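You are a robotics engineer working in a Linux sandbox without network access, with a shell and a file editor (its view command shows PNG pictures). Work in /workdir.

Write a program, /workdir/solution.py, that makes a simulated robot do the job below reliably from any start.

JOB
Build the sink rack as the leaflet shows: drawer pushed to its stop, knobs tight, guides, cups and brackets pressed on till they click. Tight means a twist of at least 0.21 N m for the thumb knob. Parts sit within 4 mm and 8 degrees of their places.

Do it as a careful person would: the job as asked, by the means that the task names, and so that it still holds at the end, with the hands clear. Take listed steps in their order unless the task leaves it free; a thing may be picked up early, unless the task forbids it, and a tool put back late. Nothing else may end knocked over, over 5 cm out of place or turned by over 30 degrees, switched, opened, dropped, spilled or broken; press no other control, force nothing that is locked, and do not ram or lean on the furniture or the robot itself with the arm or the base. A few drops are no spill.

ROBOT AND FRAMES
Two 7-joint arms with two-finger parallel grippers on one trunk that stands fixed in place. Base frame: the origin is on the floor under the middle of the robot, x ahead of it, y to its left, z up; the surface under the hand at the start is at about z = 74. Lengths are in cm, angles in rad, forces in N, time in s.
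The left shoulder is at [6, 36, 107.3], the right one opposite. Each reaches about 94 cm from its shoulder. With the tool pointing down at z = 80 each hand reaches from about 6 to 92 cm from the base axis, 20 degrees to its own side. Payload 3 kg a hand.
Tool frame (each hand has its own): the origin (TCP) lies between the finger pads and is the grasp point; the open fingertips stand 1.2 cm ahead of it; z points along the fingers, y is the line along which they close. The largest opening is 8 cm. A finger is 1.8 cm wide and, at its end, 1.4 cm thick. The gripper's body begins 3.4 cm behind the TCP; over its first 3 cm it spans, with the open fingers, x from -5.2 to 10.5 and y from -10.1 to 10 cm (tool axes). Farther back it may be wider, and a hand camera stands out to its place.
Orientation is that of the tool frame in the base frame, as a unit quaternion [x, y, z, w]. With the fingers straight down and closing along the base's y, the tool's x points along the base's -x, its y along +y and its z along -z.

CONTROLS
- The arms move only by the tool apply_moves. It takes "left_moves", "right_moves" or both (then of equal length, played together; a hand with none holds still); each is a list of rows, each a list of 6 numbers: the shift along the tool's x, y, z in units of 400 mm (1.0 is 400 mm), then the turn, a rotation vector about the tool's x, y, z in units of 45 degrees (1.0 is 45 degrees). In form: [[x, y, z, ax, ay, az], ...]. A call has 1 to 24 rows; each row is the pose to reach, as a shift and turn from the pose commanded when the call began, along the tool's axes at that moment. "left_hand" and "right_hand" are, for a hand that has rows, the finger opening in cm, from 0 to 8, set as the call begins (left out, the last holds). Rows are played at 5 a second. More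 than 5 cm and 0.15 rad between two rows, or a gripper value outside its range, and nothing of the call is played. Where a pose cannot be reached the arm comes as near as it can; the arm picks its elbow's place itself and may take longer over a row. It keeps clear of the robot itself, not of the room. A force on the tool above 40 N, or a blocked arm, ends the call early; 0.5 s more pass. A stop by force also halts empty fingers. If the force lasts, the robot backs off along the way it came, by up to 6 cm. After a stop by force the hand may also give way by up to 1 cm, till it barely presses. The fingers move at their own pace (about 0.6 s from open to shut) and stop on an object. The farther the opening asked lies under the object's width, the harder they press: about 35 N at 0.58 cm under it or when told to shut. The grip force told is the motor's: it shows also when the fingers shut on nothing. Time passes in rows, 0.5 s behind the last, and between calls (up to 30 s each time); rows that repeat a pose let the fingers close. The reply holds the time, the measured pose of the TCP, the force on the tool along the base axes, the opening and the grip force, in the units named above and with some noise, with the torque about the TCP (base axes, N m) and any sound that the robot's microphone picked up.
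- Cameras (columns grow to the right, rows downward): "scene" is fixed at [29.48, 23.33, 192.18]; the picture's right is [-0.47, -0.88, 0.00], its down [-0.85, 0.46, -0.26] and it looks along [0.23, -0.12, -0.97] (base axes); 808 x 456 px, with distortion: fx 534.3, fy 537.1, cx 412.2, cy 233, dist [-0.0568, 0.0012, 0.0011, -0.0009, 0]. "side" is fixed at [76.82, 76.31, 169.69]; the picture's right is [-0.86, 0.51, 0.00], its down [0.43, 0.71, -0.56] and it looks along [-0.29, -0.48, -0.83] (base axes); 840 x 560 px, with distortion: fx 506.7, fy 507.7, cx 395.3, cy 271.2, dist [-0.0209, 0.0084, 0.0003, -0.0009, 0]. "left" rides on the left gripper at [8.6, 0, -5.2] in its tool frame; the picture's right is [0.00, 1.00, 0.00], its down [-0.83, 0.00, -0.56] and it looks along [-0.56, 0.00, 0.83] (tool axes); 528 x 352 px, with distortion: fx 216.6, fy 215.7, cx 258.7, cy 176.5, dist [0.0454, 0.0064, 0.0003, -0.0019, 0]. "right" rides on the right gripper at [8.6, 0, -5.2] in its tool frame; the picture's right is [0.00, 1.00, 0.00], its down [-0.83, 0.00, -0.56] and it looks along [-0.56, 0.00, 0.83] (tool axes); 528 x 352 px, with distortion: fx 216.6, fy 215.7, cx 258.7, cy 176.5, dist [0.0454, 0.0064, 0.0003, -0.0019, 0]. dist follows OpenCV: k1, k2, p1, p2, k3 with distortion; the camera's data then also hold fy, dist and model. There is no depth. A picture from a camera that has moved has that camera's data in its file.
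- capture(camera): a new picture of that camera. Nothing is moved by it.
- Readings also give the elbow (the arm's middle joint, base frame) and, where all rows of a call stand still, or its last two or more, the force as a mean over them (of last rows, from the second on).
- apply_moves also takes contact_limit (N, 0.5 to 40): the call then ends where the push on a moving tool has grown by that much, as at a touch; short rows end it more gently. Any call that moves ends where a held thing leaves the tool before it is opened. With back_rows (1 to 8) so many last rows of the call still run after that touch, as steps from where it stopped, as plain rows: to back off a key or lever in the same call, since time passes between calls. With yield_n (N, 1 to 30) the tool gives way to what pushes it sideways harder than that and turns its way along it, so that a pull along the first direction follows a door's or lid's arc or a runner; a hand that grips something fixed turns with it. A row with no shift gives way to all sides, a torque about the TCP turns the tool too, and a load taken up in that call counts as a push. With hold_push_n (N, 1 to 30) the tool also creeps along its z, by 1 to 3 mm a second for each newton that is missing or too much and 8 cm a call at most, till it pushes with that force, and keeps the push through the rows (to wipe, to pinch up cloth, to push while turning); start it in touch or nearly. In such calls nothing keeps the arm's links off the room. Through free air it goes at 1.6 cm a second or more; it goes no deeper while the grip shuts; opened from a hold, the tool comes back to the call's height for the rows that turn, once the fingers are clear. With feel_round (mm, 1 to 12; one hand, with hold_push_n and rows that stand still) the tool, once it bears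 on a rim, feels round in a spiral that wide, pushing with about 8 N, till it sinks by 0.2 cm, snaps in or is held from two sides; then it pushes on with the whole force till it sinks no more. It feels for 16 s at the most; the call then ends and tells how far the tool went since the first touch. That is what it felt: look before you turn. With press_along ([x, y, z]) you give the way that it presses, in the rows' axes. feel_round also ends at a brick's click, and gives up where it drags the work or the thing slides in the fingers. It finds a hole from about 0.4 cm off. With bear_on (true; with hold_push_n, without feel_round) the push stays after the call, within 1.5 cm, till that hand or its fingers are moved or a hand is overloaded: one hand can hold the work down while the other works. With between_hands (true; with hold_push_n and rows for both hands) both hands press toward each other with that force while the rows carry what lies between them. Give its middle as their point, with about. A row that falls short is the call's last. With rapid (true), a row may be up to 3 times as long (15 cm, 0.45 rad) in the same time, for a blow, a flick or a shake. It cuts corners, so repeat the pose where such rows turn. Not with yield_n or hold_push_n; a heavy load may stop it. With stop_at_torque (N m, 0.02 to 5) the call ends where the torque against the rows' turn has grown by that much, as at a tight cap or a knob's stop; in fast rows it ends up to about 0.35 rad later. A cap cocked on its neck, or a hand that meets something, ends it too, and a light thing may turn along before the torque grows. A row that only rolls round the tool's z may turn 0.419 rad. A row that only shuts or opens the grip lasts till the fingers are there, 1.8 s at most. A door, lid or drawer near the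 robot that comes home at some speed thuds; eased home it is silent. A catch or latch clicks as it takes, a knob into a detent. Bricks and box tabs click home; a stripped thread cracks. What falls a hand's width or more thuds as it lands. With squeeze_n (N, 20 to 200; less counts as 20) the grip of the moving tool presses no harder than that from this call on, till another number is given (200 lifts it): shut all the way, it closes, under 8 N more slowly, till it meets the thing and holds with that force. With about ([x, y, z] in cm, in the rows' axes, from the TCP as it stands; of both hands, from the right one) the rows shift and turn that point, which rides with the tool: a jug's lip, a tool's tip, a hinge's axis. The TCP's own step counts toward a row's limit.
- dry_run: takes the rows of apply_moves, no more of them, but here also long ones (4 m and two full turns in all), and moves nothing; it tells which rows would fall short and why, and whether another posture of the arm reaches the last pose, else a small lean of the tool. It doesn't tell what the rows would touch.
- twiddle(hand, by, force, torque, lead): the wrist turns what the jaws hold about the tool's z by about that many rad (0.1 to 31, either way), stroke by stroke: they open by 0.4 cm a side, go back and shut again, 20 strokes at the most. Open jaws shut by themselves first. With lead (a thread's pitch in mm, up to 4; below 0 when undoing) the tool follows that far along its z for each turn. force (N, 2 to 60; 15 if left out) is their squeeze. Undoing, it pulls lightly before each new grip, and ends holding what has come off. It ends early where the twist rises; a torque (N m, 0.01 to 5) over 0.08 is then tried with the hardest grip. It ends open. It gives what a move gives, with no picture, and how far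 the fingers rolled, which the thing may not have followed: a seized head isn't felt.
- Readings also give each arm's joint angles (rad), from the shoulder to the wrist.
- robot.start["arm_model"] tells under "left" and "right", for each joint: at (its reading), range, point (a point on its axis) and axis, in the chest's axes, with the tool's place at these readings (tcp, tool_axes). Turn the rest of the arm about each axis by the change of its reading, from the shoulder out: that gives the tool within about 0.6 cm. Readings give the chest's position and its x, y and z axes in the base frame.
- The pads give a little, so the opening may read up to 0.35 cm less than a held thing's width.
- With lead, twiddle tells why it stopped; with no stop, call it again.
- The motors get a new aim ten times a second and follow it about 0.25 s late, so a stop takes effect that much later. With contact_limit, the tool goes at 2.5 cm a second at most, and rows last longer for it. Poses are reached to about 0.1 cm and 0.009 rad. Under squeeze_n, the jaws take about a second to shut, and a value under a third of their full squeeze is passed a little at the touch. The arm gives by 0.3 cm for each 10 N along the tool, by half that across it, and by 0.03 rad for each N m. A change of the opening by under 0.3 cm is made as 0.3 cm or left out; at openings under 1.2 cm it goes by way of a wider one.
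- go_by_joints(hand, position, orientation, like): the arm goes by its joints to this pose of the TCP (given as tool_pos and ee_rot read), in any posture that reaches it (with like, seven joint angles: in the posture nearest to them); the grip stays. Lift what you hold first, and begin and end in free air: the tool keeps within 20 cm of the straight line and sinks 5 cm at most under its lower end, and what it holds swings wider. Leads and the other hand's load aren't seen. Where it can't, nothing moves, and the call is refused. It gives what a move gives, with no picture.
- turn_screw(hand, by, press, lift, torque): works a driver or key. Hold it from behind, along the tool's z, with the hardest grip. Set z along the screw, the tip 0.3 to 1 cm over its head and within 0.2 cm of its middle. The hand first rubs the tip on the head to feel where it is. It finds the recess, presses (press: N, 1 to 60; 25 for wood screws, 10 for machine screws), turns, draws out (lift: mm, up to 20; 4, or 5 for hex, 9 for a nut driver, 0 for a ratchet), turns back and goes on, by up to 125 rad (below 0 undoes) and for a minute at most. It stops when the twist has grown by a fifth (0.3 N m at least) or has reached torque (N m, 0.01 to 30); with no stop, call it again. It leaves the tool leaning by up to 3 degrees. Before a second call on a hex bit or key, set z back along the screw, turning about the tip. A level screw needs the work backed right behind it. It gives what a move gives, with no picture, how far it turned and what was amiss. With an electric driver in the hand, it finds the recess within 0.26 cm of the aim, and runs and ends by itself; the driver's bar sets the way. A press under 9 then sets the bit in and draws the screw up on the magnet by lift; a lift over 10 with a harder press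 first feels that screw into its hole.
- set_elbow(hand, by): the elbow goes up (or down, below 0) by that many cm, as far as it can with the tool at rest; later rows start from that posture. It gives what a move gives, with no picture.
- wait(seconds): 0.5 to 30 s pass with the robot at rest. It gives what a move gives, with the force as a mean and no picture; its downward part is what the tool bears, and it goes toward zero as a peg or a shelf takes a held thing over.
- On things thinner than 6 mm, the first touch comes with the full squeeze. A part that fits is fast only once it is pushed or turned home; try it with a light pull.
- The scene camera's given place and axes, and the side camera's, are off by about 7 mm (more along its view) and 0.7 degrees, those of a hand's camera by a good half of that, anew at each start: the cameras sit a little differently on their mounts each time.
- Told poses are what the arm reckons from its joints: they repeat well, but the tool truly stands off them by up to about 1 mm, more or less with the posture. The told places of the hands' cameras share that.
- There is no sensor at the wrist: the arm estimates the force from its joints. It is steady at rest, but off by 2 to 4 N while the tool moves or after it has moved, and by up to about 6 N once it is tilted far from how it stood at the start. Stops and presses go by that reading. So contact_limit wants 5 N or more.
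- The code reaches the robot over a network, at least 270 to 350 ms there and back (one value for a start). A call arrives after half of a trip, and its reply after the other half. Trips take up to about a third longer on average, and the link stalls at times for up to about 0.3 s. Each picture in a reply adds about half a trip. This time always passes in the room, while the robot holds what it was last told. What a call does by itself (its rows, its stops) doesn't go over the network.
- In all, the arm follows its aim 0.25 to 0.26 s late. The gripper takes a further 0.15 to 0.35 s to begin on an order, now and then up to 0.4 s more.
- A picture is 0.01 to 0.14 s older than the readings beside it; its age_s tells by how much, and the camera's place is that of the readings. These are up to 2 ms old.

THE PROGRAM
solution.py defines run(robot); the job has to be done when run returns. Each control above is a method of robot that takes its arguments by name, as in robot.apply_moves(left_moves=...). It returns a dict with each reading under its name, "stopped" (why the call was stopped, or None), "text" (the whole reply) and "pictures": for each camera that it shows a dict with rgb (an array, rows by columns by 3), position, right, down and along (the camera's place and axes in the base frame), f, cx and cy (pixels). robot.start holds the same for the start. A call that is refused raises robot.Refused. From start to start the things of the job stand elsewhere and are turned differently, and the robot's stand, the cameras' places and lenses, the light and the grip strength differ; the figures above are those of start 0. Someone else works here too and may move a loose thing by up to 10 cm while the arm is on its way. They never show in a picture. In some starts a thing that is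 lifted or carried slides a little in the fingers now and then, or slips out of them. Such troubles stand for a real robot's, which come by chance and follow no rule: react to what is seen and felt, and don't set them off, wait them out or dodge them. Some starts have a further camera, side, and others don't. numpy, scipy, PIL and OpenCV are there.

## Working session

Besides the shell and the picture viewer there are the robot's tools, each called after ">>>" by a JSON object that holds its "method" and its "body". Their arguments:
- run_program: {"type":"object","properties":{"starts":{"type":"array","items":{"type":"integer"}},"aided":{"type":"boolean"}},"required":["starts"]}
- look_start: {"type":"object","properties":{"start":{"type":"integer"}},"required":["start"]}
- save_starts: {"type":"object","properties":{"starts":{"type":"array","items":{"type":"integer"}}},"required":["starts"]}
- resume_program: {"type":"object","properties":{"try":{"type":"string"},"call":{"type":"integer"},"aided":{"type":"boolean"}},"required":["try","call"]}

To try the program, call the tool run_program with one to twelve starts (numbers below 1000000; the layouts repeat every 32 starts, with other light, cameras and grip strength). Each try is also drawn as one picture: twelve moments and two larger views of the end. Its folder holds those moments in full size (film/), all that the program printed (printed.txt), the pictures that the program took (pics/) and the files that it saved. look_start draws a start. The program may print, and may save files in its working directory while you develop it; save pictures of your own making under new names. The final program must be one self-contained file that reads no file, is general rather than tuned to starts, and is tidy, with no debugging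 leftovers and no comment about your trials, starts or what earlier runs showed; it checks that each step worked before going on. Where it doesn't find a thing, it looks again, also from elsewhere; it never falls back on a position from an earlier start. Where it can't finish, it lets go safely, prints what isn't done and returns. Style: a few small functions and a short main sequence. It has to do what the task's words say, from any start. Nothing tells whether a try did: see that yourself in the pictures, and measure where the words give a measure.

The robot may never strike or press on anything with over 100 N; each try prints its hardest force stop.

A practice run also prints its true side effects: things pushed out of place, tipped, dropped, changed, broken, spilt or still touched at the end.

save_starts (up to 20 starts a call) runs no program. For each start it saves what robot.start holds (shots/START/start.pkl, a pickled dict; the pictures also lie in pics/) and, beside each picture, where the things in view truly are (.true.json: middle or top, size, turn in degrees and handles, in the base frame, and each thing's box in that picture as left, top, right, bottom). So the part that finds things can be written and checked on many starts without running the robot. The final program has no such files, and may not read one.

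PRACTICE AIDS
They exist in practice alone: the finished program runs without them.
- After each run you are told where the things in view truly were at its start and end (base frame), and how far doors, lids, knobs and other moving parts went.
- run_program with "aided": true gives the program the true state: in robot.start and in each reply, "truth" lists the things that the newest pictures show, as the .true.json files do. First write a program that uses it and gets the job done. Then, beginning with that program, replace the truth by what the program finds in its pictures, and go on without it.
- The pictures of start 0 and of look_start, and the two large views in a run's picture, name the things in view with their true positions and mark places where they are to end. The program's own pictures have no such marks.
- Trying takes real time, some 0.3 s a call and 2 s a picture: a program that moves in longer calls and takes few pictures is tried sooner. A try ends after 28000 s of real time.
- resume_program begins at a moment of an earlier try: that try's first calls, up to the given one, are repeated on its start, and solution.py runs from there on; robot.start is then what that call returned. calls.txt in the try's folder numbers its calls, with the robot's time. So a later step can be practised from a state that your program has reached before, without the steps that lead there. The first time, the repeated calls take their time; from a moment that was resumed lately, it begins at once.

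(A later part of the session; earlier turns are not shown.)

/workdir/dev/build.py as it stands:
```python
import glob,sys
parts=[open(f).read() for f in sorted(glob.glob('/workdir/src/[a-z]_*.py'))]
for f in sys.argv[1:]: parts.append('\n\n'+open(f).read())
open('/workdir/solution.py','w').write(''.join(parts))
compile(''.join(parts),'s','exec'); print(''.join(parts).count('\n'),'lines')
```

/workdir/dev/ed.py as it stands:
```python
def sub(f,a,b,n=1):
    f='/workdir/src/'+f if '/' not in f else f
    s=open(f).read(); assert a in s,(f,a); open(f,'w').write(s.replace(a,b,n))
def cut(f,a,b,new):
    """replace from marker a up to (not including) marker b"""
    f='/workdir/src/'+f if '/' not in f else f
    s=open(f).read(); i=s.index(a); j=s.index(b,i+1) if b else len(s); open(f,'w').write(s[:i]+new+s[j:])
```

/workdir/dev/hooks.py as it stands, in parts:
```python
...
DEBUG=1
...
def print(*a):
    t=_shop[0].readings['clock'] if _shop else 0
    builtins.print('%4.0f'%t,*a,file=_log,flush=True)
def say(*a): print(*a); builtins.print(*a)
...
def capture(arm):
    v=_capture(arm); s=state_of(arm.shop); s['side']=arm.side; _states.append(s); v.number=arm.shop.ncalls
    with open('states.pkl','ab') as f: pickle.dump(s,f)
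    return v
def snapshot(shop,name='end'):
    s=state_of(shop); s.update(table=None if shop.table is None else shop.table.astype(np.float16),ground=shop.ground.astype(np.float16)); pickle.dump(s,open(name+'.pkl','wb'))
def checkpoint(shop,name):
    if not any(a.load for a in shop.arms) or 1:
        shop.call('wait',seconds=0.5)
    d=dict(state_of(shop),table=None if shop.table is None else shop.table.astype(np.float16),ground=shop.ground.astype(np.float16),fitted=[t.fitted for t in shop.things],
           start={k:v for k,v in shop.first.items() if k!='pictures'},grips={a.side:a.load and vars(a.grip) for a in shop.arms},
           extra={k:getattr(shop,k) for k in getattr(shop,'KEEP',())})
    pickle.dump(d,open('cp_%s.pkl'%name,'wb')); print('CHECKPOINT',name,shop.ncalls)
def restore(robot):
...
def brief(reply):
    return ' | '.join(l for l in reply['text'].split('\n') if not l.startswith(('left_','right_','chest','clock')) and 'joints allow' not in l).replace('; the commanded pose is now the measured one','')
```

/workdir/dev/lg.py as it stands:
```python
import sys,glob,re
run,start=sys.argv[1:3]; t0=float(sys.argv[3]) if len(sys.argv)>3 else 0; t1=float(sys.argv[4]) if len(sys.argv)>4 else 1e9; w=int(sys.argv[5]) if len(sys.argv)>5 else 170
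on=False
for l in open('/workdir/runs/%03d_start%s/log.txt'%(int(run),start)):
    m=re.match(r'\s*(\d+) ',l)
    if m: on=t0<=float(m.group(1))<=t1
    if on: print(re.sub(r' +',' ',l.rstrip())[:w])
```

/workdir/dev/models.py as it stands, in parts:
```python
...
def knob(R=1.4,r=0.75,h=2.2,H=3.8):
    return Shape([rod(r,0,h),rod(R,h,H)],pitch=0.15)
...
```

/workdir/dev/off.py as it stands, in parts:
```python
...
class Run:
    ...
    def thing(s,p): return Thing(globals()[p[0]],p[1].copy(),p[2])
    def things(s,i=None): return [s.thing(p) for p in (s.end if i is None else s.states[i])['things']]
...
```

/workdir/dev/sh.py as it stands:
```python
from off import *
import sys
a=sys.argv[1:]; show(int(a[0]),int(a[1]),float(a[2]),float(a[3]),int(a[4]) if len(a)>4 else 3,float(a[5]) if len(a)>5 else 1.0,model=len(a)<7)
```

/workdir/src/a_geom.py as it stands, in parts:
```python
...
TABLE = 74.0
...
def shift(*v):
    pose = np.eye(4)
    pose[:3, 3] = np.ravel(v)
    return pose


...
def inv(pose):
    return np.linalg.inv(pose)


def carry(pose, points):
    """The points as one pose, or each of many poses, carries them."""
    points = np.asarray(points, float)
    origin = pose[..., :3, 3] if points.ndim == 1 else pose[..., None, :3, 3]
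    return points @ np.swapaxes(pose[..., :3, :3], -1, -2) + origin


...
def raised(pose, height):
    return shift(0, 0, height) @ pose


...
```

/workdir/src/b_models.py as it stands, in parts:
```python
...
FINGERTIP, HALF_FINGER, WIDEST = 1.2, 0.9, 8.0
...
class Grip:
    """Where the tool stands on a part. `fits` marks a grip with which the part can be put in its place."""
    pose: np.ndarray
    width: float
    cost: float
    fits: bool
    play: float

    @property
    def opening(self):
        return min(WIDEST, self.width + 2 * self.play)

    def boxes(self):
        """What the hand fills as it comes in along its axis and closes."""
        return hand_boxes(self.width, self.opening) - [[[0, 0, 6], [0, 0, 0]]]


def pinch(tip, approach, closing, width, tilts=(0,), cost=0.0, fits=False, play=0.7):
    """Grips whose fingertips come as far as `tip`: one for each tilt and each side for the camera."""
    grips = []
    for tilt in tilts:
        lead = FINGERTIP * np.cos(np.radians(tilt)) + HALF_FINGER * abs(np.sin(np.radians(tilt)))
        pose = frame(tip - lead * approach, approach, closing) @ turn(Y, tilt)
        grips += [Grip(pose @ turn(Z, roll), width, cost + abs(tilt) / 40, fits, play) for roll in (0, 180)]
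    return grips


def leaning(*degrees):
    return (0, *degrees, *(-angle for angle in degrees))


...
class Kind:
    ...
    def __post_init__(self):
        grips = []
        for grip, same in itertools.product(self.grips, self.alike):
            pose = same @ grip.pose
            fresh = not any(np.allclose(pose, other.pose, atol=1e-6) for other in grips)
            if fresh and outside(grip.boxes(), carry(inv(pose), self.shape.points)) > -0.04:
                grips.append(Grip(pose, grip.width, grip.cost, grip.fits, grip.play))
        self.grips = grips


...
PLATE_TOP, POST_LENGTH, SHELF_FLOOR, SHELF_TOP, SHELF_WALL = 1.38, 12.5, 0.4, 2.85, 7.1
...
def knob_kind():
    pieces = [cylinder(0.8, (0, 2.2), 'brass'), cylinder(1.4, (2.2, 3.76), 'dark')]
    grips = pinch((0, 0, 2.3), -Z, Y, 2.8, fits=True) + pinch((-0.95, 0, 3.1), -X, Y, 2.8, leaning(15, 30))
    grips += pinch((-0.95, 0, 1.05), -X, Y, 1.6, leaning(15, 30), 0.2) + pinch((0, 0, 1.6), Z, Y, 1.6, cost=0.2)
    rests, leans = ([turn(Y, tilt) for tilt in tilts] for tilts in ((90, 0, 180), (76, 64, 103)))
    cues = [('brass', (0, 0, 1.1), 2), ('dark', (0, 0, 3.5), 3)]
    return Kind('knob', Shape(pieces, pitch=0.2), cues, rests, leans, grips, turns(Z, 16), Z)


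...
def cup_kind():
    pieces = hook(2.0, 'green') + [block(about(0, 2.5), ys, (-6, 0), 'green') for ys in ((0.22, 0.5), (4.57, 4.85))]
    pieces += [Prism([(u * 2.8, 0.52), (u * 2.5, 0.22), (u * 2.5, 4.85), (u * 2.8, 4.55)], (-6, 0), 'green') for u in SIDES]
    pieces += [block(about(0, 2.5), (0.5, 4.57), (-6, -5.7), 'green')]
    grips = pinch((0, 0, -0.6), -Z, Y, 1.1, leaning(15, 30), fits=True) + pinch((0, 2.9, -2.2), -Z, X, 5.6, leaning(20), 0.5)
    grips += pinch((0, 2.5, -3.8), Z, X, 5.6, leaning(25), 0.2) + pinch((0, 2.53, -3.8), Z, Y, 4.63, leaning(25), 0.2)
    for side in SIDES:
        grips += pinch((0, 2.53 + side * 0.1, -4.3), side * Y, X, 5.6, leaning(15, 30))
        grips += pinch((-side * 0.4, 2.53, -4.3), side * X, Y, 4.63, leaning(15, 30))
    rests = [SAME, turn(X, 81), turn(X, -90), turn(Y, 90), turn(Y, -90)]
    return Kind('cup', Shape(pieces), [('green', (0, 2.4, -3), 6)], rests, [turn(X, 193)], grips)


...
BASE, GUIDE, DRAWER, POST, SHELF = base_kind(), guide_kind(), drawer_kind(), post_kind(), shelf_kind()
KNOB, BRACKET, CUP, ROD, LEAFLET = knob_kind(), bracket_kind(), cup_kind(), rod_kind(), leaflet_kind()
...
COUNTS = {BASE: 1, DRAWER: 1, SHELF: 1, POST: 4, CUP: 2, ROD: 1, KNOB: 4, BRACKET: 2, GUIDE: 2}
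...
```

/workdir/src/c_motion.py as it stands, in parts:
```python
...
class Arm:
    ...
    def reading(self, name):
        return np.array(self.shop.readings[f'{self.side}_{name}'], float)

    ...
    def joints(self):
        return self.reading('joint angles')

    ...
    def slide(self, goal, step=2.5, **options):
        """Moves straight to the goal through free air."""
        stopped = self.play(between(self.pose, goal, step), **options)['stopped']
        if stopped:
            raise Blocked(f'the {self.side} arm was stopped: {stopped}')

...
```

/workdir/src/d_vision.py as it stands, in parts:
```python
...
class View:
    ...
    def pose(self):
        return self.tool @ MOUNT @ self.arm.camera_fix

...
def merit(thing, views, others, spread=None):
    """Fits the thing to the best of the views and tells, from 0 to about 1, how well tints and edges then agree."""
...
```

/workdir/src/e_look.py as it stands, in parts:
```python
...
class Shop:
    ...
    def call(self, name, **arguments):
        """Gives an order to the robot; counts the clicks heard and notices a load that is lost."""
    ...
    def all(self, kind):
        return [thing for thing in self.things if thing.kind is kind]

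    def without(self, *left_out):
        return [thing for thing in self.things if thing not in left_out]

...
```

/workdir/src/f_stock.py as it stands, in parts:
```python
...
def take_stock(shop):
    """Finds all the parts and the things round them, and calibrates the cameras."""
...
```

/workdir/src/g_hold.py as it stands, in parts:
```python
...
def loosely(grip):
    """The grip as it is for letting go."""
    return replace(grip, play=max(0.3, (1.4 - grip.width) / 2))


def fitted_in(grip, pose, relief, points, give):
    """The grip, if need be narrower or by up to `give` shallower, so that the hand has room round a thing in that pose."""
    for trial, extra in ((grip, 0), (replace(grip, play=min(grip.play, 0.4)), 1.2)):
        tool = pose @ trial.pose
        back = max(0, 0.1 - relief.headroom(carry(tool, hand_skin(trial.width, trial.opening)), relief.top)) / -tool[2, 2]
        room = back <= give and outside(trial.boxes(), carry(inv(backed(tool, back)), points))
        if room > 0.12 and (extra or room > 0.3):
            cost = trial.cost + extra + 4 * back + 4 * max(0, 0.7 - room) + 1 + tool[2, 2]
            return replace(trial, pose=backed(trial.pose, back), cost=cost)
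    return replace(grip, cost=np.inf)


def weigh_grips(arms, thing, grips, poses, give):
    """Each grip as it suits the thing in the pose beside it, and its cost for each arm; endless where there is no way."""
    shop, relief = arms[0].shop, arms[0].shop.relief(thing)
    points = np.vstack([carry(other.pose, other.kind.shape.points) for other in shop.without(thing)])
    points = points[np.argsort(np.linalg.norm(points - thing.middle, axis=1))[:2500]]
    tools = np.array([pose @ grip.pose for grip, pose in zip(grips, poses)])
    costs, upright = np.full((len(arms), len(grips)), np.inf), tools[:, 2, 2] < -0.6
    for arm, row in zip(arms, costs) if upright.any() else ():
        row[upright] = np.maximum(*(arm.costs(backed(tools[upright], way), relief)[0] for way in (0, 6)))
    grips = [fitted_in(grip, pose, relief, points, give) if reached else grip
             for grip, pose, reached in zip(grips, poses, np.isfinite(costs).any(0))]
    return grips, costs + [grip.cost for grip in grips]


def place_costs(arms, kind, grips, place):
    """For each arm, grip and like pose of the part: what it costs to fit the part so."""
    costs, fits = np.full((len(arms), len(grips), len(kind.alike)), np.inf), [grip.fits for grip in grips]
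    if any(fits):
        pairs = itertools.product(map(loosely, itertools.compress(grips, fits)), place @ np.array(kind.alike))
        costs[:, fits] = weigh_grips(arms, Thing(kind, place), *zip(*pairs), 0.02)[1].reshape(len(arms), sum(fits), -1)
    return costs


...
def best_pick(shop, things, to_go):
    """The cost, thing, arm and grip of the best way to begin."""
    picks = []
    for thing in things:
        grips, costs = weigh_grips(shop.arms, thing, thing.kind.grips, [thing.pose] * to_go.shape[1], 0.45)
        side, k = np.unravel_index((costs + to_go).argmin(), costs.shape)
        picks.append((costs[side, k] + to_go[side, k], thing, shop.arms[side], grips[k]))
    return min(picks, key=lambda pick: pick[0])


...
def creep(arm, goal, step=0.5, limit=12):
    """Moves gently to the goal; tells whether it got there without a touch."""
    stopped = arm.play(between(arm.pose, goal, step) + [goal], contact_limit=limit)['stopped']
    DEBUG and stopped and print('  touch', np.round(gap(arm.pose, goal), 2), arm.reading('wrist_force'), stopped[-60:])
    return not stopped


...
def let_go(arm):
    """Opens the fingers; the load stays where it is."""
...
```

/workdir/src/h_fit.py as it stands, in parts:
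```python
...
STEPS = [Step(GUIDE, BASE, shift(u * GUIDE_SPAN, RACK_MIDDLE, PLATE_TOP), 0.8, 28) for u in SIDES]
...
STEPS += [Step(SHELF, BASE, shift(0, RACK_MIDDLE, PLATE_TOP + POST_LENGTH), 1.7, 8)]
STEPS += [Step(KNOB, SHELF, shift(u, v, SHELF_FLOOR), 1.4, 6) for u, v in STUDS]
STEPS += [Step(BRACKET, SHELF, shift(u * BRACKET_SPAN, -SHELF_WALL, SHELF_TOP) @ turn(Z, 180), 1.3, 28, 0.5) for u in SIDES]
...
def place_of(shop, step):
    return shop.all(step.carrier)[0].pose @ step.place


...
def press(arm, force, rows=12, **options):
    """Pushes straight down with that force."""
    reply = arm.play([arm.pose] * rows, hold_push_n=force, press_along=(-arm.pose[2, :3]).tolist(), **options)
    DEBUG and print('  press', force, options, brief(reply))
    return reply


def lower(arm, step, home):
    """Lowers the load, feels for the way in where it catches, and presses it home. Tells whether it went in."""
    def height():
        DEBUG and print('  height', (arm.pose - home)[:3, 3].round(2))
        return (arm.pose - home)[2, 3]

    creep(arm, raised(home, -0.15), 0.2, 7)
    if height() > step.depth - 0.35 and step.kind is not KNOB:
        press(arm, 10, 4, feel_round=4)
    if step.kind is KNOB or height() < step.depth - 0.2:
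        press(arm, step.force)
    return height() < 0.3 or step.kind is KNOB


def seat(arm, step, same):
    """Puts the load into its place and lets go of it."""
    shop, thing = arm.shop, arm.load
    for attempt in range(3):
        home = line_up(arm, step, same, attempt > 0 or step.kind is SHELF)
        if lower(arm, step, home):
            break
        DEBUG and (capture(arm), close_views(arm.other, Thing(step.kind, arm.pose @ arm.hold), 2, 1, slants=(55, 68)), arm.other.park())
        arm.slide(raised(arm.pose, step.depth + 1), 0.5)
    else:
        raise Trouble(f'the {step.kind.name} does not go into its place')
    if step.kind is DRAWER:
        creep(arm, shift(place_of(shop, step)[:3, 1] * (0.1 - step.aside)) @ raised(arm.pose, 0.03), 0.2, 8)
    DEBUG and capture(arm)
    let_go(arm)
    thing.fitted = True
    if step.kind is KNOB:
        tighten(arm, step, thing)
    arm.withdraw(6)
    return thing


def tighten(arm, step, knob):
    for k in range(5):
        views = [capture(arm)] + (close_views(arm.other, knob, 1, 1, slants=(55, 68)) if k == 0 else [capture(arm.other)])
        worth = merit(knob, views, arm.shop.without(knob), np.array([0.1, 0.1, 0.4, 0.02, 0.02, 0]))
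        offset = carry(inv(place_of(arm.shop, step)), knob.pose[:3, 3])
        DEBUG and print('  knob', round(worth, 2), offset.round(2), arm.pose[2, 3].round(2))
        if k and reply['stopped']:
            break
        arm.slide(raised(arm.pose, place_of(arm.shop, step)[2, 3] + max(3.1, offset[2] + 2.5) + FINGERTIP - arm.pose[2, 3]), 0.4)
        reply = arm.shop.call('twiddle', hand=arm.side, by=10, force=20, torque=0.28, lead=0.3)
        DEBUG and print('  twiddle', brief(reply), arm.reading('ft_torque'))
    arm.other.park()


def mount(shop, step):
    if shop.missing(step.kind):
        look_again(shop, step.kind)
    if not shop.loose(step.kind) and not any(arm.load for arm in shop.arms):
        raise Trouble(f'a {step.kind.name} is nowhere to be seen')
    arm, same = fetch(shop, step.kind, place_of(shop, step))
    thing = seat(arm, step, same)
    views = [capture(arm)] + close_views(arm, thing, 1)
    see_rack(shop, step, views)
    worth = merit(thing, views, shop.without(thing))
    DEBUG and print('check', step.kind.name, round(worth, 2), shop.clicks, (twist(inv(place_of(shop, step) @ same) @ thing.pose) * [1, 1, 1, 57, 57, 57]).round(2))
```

View /workdir/v/a.png

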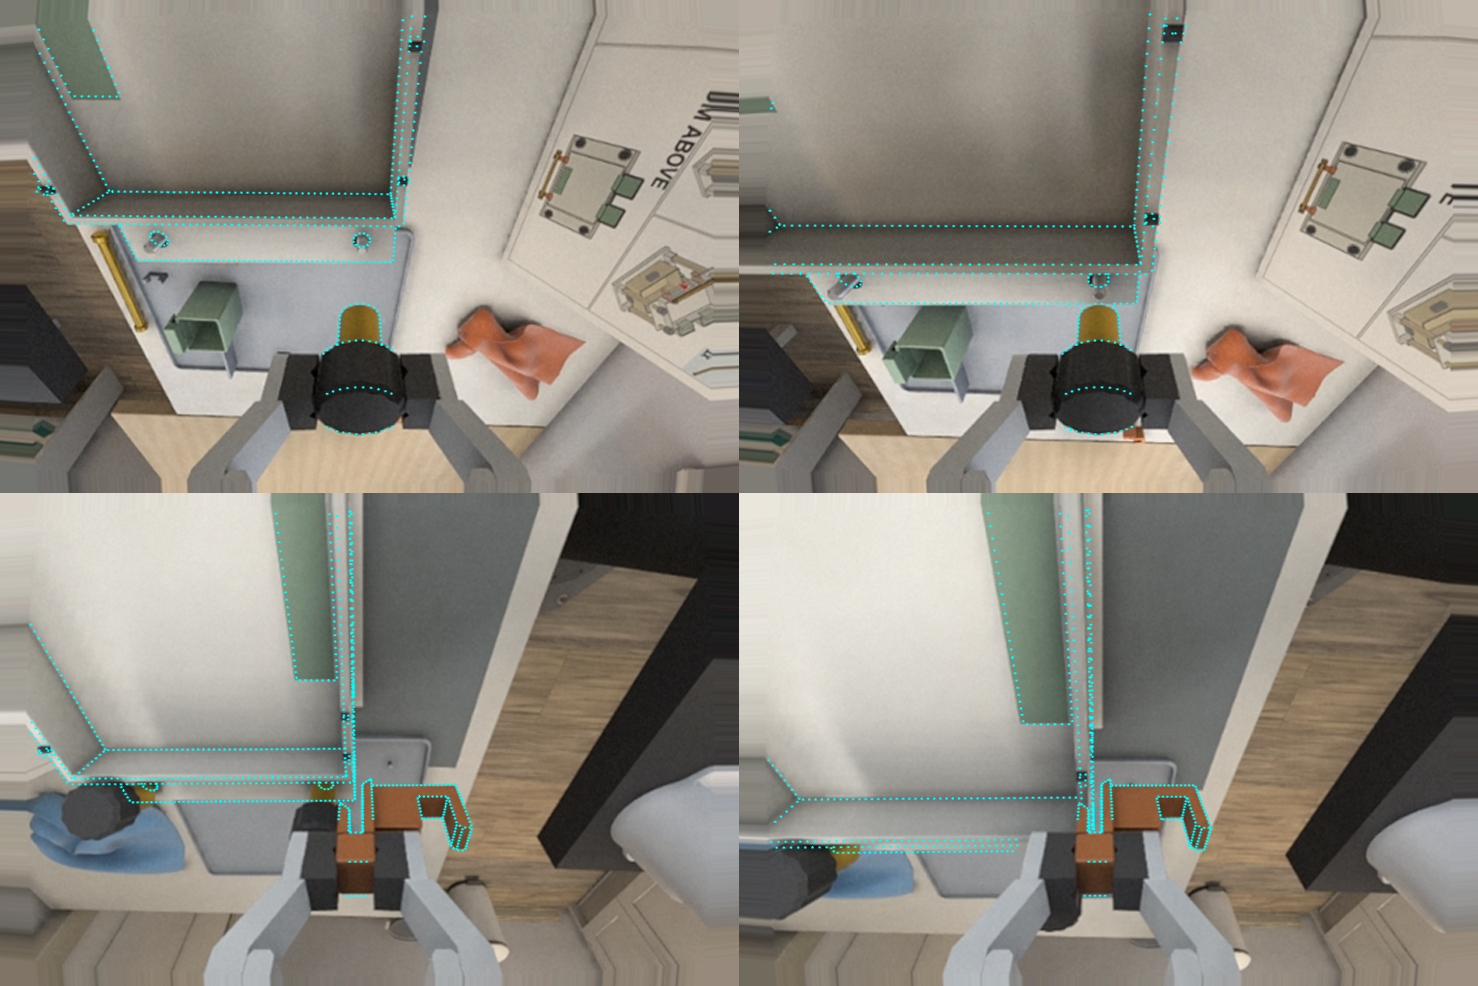

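```bash
cd /workdir/dev; python - <<'E'
from ed import *
sub('b_models.py',"grips = pinch((0, 0, 2.3), -Z, Y, 2.8, fits=True) + pinch((-0.95, 0, 3.1), -X, Y, 2.8, leaning(15, 30))",
 "grips = pinch((0, 0, 2.3), -Z, Y, 2.8, fits=True) + pinch((-0.95, 0, 3.1), -X, Y, 2.8, leaning(15, 30), give=0.7)")
sub('b_models.py',"""    fits: bool
    play: float
""","""    fits: bool
    play: float
    give: float
""")
sub('b_models.py',"fits=False, play=0.7):","fits=False, play=0.7, give=0.45):")
sub('b_models.py',"cost + abs(tilt) / 40, fits, play)","cost + abs(tilt) / 40, fits, play, give)")
sub('b_models.py',"grips.append(Grip(pose, grip.width, grip.cost, grip.fits, grip.play))","grips.append(replace(grip, pose=pose))")
sub('b_models.py',"pinch((0, 2.53 + side * 0.1, -4.3), side * Y, X, 5.6, leaning(15, 30))","pinch((0, 2.53 + side * 0.1, -4.3), side * Y, X, 5.6, leaning(15, 30), give=1.2)")
sub('b_models.py',"pinch((-side * 0.4, 2.53, -4.3), side * X, Y, 4.63, leaning(15, 30))","pinch((-side * 0.4, 2.53, -4.3), side * X, Y, 4.63, leaning(15, 30), give=1.5)")
sub('g_hold.py',"return replace(grip, play=max(0.3, (1.4 - grip.width) / 2))","return replace(grip, play=max(0.3, (1.4 - grip.width) / 2), give=0.02)")
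sub('g_hold.py',"def fitted_in(grip, pose, relief, points, give):\n    \"\"\"The grip, if need be narrower or by up to `give` shallower,","def fitted_in(grip, pose, relief, points):\n    \"\"\"The grip, if need be narrower or shallower,")
sub('g_hold.py',"back <= give","back <= grip.give")
sub('g_hold.py',"def weigh_grips(arms, thing, grips, poses, give):","def weigh_grips(arms, thing, grips, poses):")
sub('g_hold.py',"relief, points, give) if reached","relief, points) if reached")
sub('g_hold.py',"*zip(*pairs), 0.02)","*zip(*pairs))")
sub('g_hold.py',"to_go.shape[1], 0.45)","to_go.shape[1])")
sub('h_fit.py',"shift(u, v, SHELF_FLOOR), 1.4, 6)","shift(u, v, SHELF_FLOOR), 1.35, 6)")
cut('h_fit.py',"def lower(","def seat(",'''def lower(arm, step, home):
    """Lowers the load, feels for the way in where it catches, and presses it home. Tells whether it went in."""
    def height():
        DEBUG and print('  height', (arm.pose - home)[:3, 3].round(2))
        return (arm.pose - home)[2, 3]

    clicks = arm.shop.clicks
    creep(arm, raised(home, -0.15), 0.2, 7)
    if step.kind is KNOB:
        if height() > 1.02:
            press(arm, 8, 4, feel_round=4)
        return height() < 1.02
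    if step.kind in (BRACKET, CUP):
        best = height(), 0
        for du in (0.15, -0.15, 0.3, -0.3):
            if arm.shop.clicks > clicks or best[0] < 0.12:
                break
            goal = shift(place_of(arm.shop, step)[:3, 0] * du) @ home
            creep(arm, raised(arm.pose, 0.4), 0.2, 10)
            creep(arm, raised(goal, 0.7), 0.2, 10)
            creep(arm, raised(goal, -0.15), 0.1, 7)
            best = min(best, (height() + 0.3 * abs(du), du))
        else:
            goal = shift(place_of(arm.shop, step)[:3, 0] * best[1]) @ home
            creep(arm, raised(arm.pose, 0.4), 0.2, 10)
            creep(arm, raised(goal, 0.7), 0.2, 10)
            creep(arm, raised(goal, -0.15), 0.1, 7)
        for force in (10, 18, 28, 30):
            if arm.shop.clicks == clicks:
                press(arm, force)
                height()
        return arm.shop.clicks > clicks
    if height() > step.depth - 0.35:
        press(arm, 10, 4, feel_round=4)
    if height() < step.depth - 0.2:
        press(arm, step.force)
    return height() < 0.3


''')
sub('h_fit.py',"""    let_go(arm)
    thing.fitted = True
    if step.kind is KNOB:
        tighten(arm, step, thing)
""","""    if step.kind is KNOB:
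        tighten(arm, step, thing)
    else:
        let_go(arm)
    thing.fitted = True
""")
cut('h_fit.py',"def tighten(","def mount(",'''def tighten(arm, step, knob):
    knob.pose, arm.load = arm.pose @ arm.hold, None
    arm.shop.things.append(knob)
    for k in range(12):
        reply = arm.shop.call('twiddle', hand=arm.side, by=6.3 if k else 3.1, force=20, torque=0.28, lead=0.3)
        DEBUG and print('  twiddle', brief(reply), arm.reading('ft_torque'), arm.reading('wrist_force'), arm.width, arm.joints[6])
        views = [capture(arm)]
        worth = merit(knob, views, arm.shop.without(knob), np.array([0.05, 0.05, 0.3, 0.01, 0.01, 0]))
        offset = carry(inv(place_of(arm.shop, step)), knob.pose[:3, 3])
        DEBUG and print('  knob', round(worth, 2), offset.round(2), carry(inv(place_of(arm.shop, step)), arm.pose[:3, 3]).round(2))
        if reply['stopped'] and 'lead' not in reply['stopped'] and k > 1:
            break
        arm.slide(raised(arm.pose, place_of(arm.shop, step)[2, 3] + 2.7 + FINGERTIP - arm.pose[2, 3]), 0.4)


''')
E
cat > m_test.py <<'E'
def run(robot):
    shop,name=restore(robot); t=time.process_time()
    try:
        if name is None:
            take_stock(shop); checkpoint(shop,0)
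        else:
            base=shop.all(BASE)[0]
            shop.all(SHELF)[0].pose=base.pose@STEPS[7].place
            for p in shop.all(POST): p.pose=raised(p.pose,TABLE+PLATE_TOP-p.pose[2,3])
            for k in range(int(name),LAST):
                checkpoint(shop,k)
                for attempt in range(2):
                    try: mount(shop,STEPS[k]); break
                    except Trouble as e: say(k,e)
                else:
                    if any(a.load for a in shop.arms): break
            checkpoint(shop,k+1)
    except Exception: say(traceback.format_exc())
    snapshot(shop); say('cpu',round(time.process_time()-t))
LAST=17
E
cd ..; python dev/build.py dev/hooks.py dev/m_test.py; cd dev; python -c "
from lib import *
print([(k.name,len(k.grips)) for k in COUNTS])"
```

```text
1952 lines
[('base', 32), ('drawer', 40), ('shelf', 36), ('post', 68), ('cup', 66), ('rod', 264), ('knob', 256), ('bracket', 82), ('guide', 122)]
```

>>> {"method": "resume_program", "body": {"try": "015_start3", "call": 421}}

```text
start 3: the program ran to its end; ended at 2140 s after 388 calls; force stops 0; side effects: none; picture: runs/016_start3/film.png
truly, at the start (base frame, cm): rack base middle [58.7, 8.4, 75.9], turned -87.0 degrees; rack drawer middle [62.7, -19.0, 77.4], turned -90.0 degrees; rack post middle [51.5, 47.8, 81.4], turned -87.0 degrees; rack post middle [51.8, 41.4, 81.4], turned -87.0 degrees; rack post middle [52.1, 35.0, 81.4], turned -87.0 degrees; rack post middle [52.5, 28.6, 81.4], turned -87.0 degrees; rack shelf middle [63.9, 38.9, 76.0], turned -87.0 degrees; rag rod middle [37.4, -20.1, 74.7], turned 88.0 degrees; drawer guide middle [54.8, -44.3, 74.5], turned 37.0 degrees; drawer guide middle [41.2, -43.4, 74.5], turned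 -36.0 degrees; thumb knob middle [35.8, 35.3, 75.4], turned 157.0 degrees; thumb knob middle [55.3, 56.3, 75.3], turned -38.0 degrees; thumb knob middle [43.3, 35.3, 75.8], turned 12.0 degrees; thumb knob middle [44.9, 8.9, 75.4], turned -93.0 degrees; brush cup middle [42.7, -3.9, 76.4], turned 0.0 degrees; rail bracket middle [67.5, -44.4, 74.8], turned -75.0 degrees
truly, at the end (base frame, cm): rack base middle [58.6, 8.2, 75.9], turned -86.0 degrees; rack drawer middle [58.8, 8.3, 78.4], turned -86.0 degrees; rack post middle [52.4, 18.8, 82.5], turned 3.0 degrees; rack post middle [64.8, -2.4, 82.4], turned 3.0 degrees; rack post middle [63.3, 19.6, 82.5], turned -88.0 degrees; rack post middle [53.8, -3.2, 82.4], turned 4.0 degrees; rack shelf middle [58.6, 8.1, 89.5], turned -86.0 degrees; rag rod middle [37.4, -20.1, 74.7], turned 88.0 degrees; drawer guide middle [58.0, 17.2, 76.8], turned 95.0 degrees; drawer guide middle [59.1, -0.7, 76.0], turned 94.0 degrees; thumb knob middle [63.3, 19.6, 90.3], turned -37.0 degrees; thumb knob middle [64.8, -2.4, 90.3], turned -140.0 degrees; thumb knob middle [52.4, 18.8, 90.3], turned -16.0 degrees; thumb knob middle [44.9, 8.9, 75.4], turned -93.0 degrees; brush cup middle [42.7, -3.9, 76.4], turned 0.0 degrees; rail bracket middle [49.5, 13.4, 90.1], turned -86.0 degrees
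resumed /workdir/runs/015_start3/cp_8.pkl 888.3 888.3
11 there is no way to take the knob
11 there is no way to take the knob
13 there is no way to take the bracket
13 there is no way to take the bracket
15 there is no way to take the cup
15 there is no way to take the cup
16 there is no way to take the rod
16 there is no way to take the rod
cpu 26
```

```bash
cd /workdir; ls runs | tail -3; R=$(ls runs | tail -1 | cut -c1-3); python dev/lg.py $R 3 0 9999 200 | grep -v "held\|options\|meeting" | head -150
```

```text
015_start5
015_start8
016_start3
 888 resumed /workdir/runs/015_start3/cp_8.pkl 888.3 888.3
 890 CHECKPOINT 8 422
 909 inspect knob [35.7 35.2 75.4] 2 0.87 [0.2 2.4]
 909 pick knob [35.9 35.1 75.3] right [0.4 0. 1. ] 0.7 4.8 0.6 [ 0.07 0.22 -0.97]
 912 front 1.18 [0.01 0.12]
 918 clasp right 1.6 1.48 33.1 [-2.1 1.7 1.9]
 960 clasp left 2.8 2.63 33.0 [0.3 5.3 0.9]
 973 rack 0.57 [ 0.1 0.02 -0.06 -0.1 -0. -0.01]
 976 rack 0.56 [ 0.01 -0. -0.01 -0.1 -0.06 0.02]
 982 touch [0.8 0.28] [2.4 0.4 1.1] ose now lies on the row's line, as far along as the tool got
 982 height [ 0.07 -0.03 0.65]
 982 height [ 0.07 -0.03 0.65]
 999 twiddle fingers rolled: 3.107 | strokes: 3 [-0.11 0.24 -0.01] [3.7 0.6 1.1] 4.17 -2.14
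 999 knob 0.68 [-0.06 0.02 0.54] [-0.09 0.02 4.08]
1031 twiddle fingers rolled: 6.301 | strokes: 4 [-0.14 0.05 -0.02] [1.2 1. 0.3] 4.17 -2.152
1031 knob 0.92 [-0.13 -0.02 0.42] [-0.23 0.01 3.91]
1063 twiddle fingers rolled: 6.301 | strokes: 4 [-0.09 -0.1 -0.02] [ 1.8 -0.2 2.5] 4.17 -2.168
1063 knob 0.95 [-0.15 -0.04 0.33] [-0.31 -0.1 3.88]
1094 twiddle fingers rolled: 6.301 | strokes: 4 [-0.03 -0.03 0.01] [ 1.3 -1.2 0.8] 4.17 -2.182
1094 knob 0.96 [-0.15 -0.05 0.24] [-0.33 -0.11 3.84]
1125 twiddle fingers rolled: 6.301 | strokes: 4 [-0.29 -0.08 0.01] [ 0.6 0.8 -1.1] 4.17 -2.187
1125 knob 0.91 [-0.12 -0.04 0.14] [-0.31 -0.12 3.85]
1156 twiddle fingers rolled: 6.301 | strokes: 4 [-0.17 -0.02 0.03] [0.8 0. 0.5] 4.17 -2.194
1156 knob 0.92 [-0.13 -0.05 0.03] [-0.25 -0.11 3.91]
1185 STOP 485 the twist at the wrist rose to the torque asked for
1185 twiddle fingers rolled: 3.421 | strokes: 4 | stopped: the twist at the wrist rose to the torque asked for [-0.24 0.41 0. ] [ 3.8 1.4 -1.4] 4.17 -1.607
1185 knob 0.69 [-0.12 -0.04 -0.05] [-0.09 0. 3.99]
1190 rack 0.49 [-0.01 0.11 0.01 -0.08 0.05 0.28]
1190 check knob 0.73 0 [-0.16 -0.05 -0.04 -3.35 0.52 -1.63]
1192 CHECKPOINT 9 492
1201 inspect knob [55. 55.8 75. ] 2 0.9 [0.1 5.5]
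1201 pick knob [55. 55.8 75.1] left [0.2 0. 3.1] 0.4 9.7 2.5 [-0.24 0.11 -0.97]
1204 front 1.12 [0.03 0.38]
1211 clasp left 2.8 2.66 32.8 [ 3.2 -1. -0.5]
1233 clasp right 1.6 1.51 33.1 [1.9 2.9 3. ]
1260 clasp left 2.8 2.69 33.1 [-2.4 4.4 -0.2]
1278 rack 0.48 [-0.03 -0.04 -0.01 -0.04 -0.02 0.2 ]
1281 rack 0.4 [-0.02 0.01 0. -0.03 -0.05 -0.01]
1287 touch [0.77 0.2 ] [ 1.9 -1.8 -1.1] ose now lies on the row's line, as far along as the tool got
1287 height [0.05 0.03 0.62]
1287 height [0.05 0.03 0.62]
1304 twiddle fingers rolled: 3.107 | strokes: 3 [-0.11 0. -0.14] [0.7 0. 0.5] 4.23 -1.859
1304 knob 0.67 [-0.04 0.04 0.63] [-0. 0.05 4.1 ]
1336 twiddle fingers rolled: 6.301 | strokes: 4 [-0.11 0.03 -0.07] [ 1.4 0. -0.7] 4.26 -1.822
1336 knob 0.63 [-0.12 -0.01 0.53] [-0.08 -0.04 3.82]
1368 twiddle fingers rolled: 6.301 | strokes: 4 [-0.14 0.08 0. ] [1.5 0. 0. ] 4.23 -1.817
1368 knob 0.72 [-0.14 -0.03 0.38] [-0.17 0.07 3.86]
1400 twiddle fingers rolled: 6.301 | strokes: 4 [-0.28 0.03 -0.13] [ 1.2 1.7 -2. ] 4.23 -1.819
1400 knob 0.65 [-0.12 -0.03 0.33] [-0.05 -0.1 3.85]
1431 twiddle fingers rolled: 6.301 | strokes: 4 [-0.19 0.16 -0.17] [ 2.2 0.3 -0.4] 4.23 -1.829
1431 knob 0.59 [-0.06 -0.01 0.25] [-0. 0.14 3.95]
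1462 twiddle fingers rolled: 6.301 | strokes: 4 [ 0.02 0.26 -0.08] [ 2.9 -0.7 -0.5] 4.23 -1.838
1462 knob 0.62 [0.02 0.02 0.07] [0.11 0.23 3.92]
1491 STOP 564 the twist at the wrist rose to the torque asked for
1491 twiddle fingers rolled: 3.421 | strokes: 4 | stopped: the twist at the wrist rose to the torque asked for [ 0.03 0.04 -0.05] [ 1.8 -1.5 0.2] 4.26 -1.48
1491 knob 0.5 [-0.05 -0.05 0. ] [-0.17 0.17 4. ]
1497 rack 0.53 [ 0.01 -0.18 -0.03 -0.03 -0.03 -0.69]
1497 check knob 0.82 0 [-0.05 -0.01 -0.05 -0.62 -1.05 0.41]
1499 CHECKPOINT 10 571
1506 the right arm cannot get there
1507 the right arm cannot get there
1522 inspect knob [43.6 35.2 75.5] 2 0.9 [0.1 0.4]
1522 pick knob [43.7 35.3 75.6] left [1. 0. 2.8] 0.4 11.4 6.2 [-0.05 -0.49 -0.87]
1534 front 1.08 [0.01 0.05]
1541 clasp left 2.8 2.63 32.9 [-0.8 0. 1. ]
1565 clasp right 2.8 2.66 32.6 [-2.3 2.6 1. ]
1578 rack 0.4 [0.11 0.13 0.03 0.03 0.06 0.23]
1581 rack 0.39 [-0. 0.01 -0.01 0.04 0.07 0.01]
1586 touch [0.73 0.26] [-1.1 -1.4 1.4] ose now lies on the row's line, as far along as the tool got
1586 height [0.04 0.02 0.58]
1586 height [0.04 0.02 0.58]
1604 twiddle fingers rolled: 3.107 | strokes: 3 [ 0.3 -0.11 -0.09] [-0.5 -1.7 0.3] 4.17 -0.044
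1604 knob 0.74 [-0.01 0.05 0.52] [-0.03 -0.03 4.18]
1635 twiddle fingers rolled: 6.301 | strokes: 4 [ 0.02 0.07 -0.1 ] [1.3 0.6 1.3] 4.17 0.166
1635 knob 0.84 [-0.03 0.04 0.4 ] [-0.06 -0.02 3.85]
1677 twiddle fingers rolled: 6.301 | strokes: 5 [-0.12 -0.06 -0.06] [-0.3 1.5 -0.1] 4.17 -0.218
1677 knob 0.78 [-0.04 0.01 0.28] [-0.05 -0.08 3.85]
1708 twiddle fingers rolled: 6.301 | strokes: 4 [-0.05 0.04 0.1 ] [-0.1 1.9 0.6] 4.17 -0.164
1708 knob 0.77 [-0.09 -0.08 0.2 ] [-0.03 -0.21 3.82]
1740 twiddle fingers rolled: 6.301 | strokes: 4 [ 0.13 -0.13 0. ] [-1.1 -1. -0.5] 4.17 -0.129
1740 knob 0.8 [-0.1 -0.1 0.07] [-0.07 -0.19 3.82]
1772 twiddle fingers rolled: 6.301 | strokes: 4 [ 0.2 -0.01 -0.01] [-1.1 2.1 2. ] 4.12 -0.115
1772 knob 0.72 [-0.14 -0.16 -0.1 ] [-0.02 -0.37 3.81]
1799 STOP 636 the twist at the wrist rose to the torque asked for
1799 twiddle fingers rolled: 2.164 | strokes: 4 | stopped: the twist at the wrist rose to the torque asked for [ 0.4 0.03 -0.01] [ 0.7 -1.6 2.8] 4.17 -0.543
1799 knob 0.74 [-0.14 -0.21 -0.13] [ 0.05 -0.34 3.84]
1805 rack 0.42 [ 0.07 -0.26 -0.03 0.03 0.04 0.41]
1805 check knob 0.87 0 [-0.04 0.13 -0.12 1.73 0.83 1.25]
1807 CHECKPOINT 11 643
1822 inspect knob [44.9 8.9 75.2] 2 0.82 [0.1 1.9]
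1822 pick knob [45. 8.9 75.2] left [0. 0. 3.5] 0.7 inf 0.0 [ 1. -0.05 -0.03]
1822 11 there is no way to take the knob
1827 inspect knob [45. 8.9 75.2] 2 0.87 [0.1 1.6]
1827 pick knob [45. 8.9 75.2] left [0. 0. 3.5] 0.7 inf 0.0 [ 1. -0.05 -0.03]
1827 11 there is no way to take the knob
1829 CHECKPOINT 12 654
1838 inspect bracket [ 73.7 -48.2 74.7] 2 1.03 [0.1 1.2]
1838 pick bracket [ 73.8 -48.2 74.7] right [-0.9 0. 0.8] 0.7 9.2 0.4 [ 0.23 0.15 -0.96]
1841 front 1.29 [0.04 0.19]
1848 clasp right 1.1 1.06 33.4 [-0.2 -1. 0.1]
1869 clasp left 1.2 1.18 33.1 [ 1.7 1.7 -0.2]
1899 clasp right 1.1 1.04 33.2 [-0.7 1.9 2. ]
1921 rack 0.41 [ 0.02 0.04 -0.01 -0.04 -0.01 0.08]
1924 rack 0.34 [-0. -0. 0. -0.11 -0.03 -0.06]
1930 touch [0.45 0.14] [-1.7 0.9 1.4] ose now lies on the row's line, as far along as the tool got
1930 height [-0.05 -0.03 0.3 ]
1935 touch [0.47 0.5 ] [ 0.2 -1.3 1.9] ose now lies on the row's line, as far along as the tool got
1935 height [-0.02 0.08 0.31]
1941 touch [0.46 0.27] [-1.2 1.8 -0.4] ose now lies on the row's line, as far along as the tool got
1941 height [-0.09 -0.12 0.3 ]
1946 touch [0.68 0.3 ] [-3.1 -0.6 -0.8] ose now lies on the row's line, as far along as the tool got
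1946 height [-0.04 0.29 0.53]
1952 touch [0.67 0.19] [1.1 0.6 0.4] ose now lies on the row's line, as far along as the tool got
1952 height [ 0.02 -0.28 0.52]
1957 touch [0.51 0.19] [-1.9 -0.8 1.1] ose now lies on the row's line, as far along as the tool got
1960 press 10 {}
1960 height [-0.05 0.01 0.26]
1964 SOUND heard: snap
1964 press 18 {} heard: snap
1964 height [-0.09 -0.03 0.16]
1971 rack 0.37 [ 0.06 0.06 -0.02 -0.01 0.01 -0.1 ]
1971 check bracket 1.08 1 [-0.01 0.03 0.07 0.51 1.02 0.44]
1973 CHECKPOINT 13 733
1982 inspect bracket [ 51.2 -12.8 75. ] 2 1.19 [0.1 1.5]
1982 pick bracket [ 51.3 -12.7 75.1] left [0. 0. 1.] 0.7 inf 0.0 [-0.76 -0.65 -0. ]
1982 13 there is no way to take the bracket
1994 inspect bracket [ 51.3 -12.7 75.1] 2 1.17 [0. 0.1]
1994 pick bracket [ 51.3 -12.6 75.1] left [0. 0. 1.] 0.7 inf 0.0 [-0.76 -0.65 -0. ]
1994 13 there is no way to take the bracket
1996 CHECKPOINT 14 742
2014 inspect cup [ 48.5 -21.4 77.8] 2 0.92 [0.2 1.3]
2014 pick cup [ 48.4 -21.4 77.7] left [0. 0. 0.6] 0.7 1.4 0.0 [-0.01 -0.01 -1. ]
2017 front 1.11 [0.02 0.17]
2024 clasp left 1.1 1.06 32.8 [ 2.2 -0.8 3. ]
2031 rack 0.46 [ 0.09 -0.11 0.06 -0.06 0.03 -0.29]
2035 rack 0.45 [-0.02 0.01 0.01 -0.07 0.1 -0. ]
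2040 height [0.01 0. 0.13]
2046 height [ 0.08 -0.13 0.1 ]
2052 touch [0.38 0.28] [ 2.3 -1.7 0.7] ose now lies on the row's line, as far along as the tool got
2052 height [0.01 0.15 0.23]
2058 touch [0.42 0.46] [ 2.3 -0.5 0.7] ose now lies on the row's line, as far along as the tool got
2058 height [ 0.08 -0.31 0.26]
2064 touch [0.44 0.16] [ 5.6 -1.2 1.4] ose now lies on the row's line, as far along as the tool got
2064 height [0.02 0.32 0.29]
2074 press 10 {}
2074 height [ 0.04 -0.08 0.08]
2077 press 18 {}
2077 height [ 0.11 -0.1 0.03]
2080 SOUND heard: snap
2080 press 28 {} heard: snap
```

```bash
cd /workdir; python dev/lg.py 16 3 2080 9999 200 | grep -v "held\|options\|meeting" | head -8
cd dev; python sh.py 16 3 2074 2095 3 1.0
```

```text
2080 SOUND heard: snap
2080 press 28 {} heard: snap
2080 height [ 0.19 -0.08 -0.05]
2089 rack 0.42 [ 0.13 0.06 0. -0.01 0.04 -0.37]
2089 check cup 1.02 2 [ 0.03 0. -0.08 -0.09 -0.39 0.77]
2091 CHECKPOINT 15 789
2101 inspect cup [42.7 -3.9 76.5] 2 1.0 [0.1 0.5]
2101 pick cup [42.7 -3.9 76.4] left [0. 0. 0.6] 0.7 inf 0.0 [-0.02 0.99 -0.16]
```

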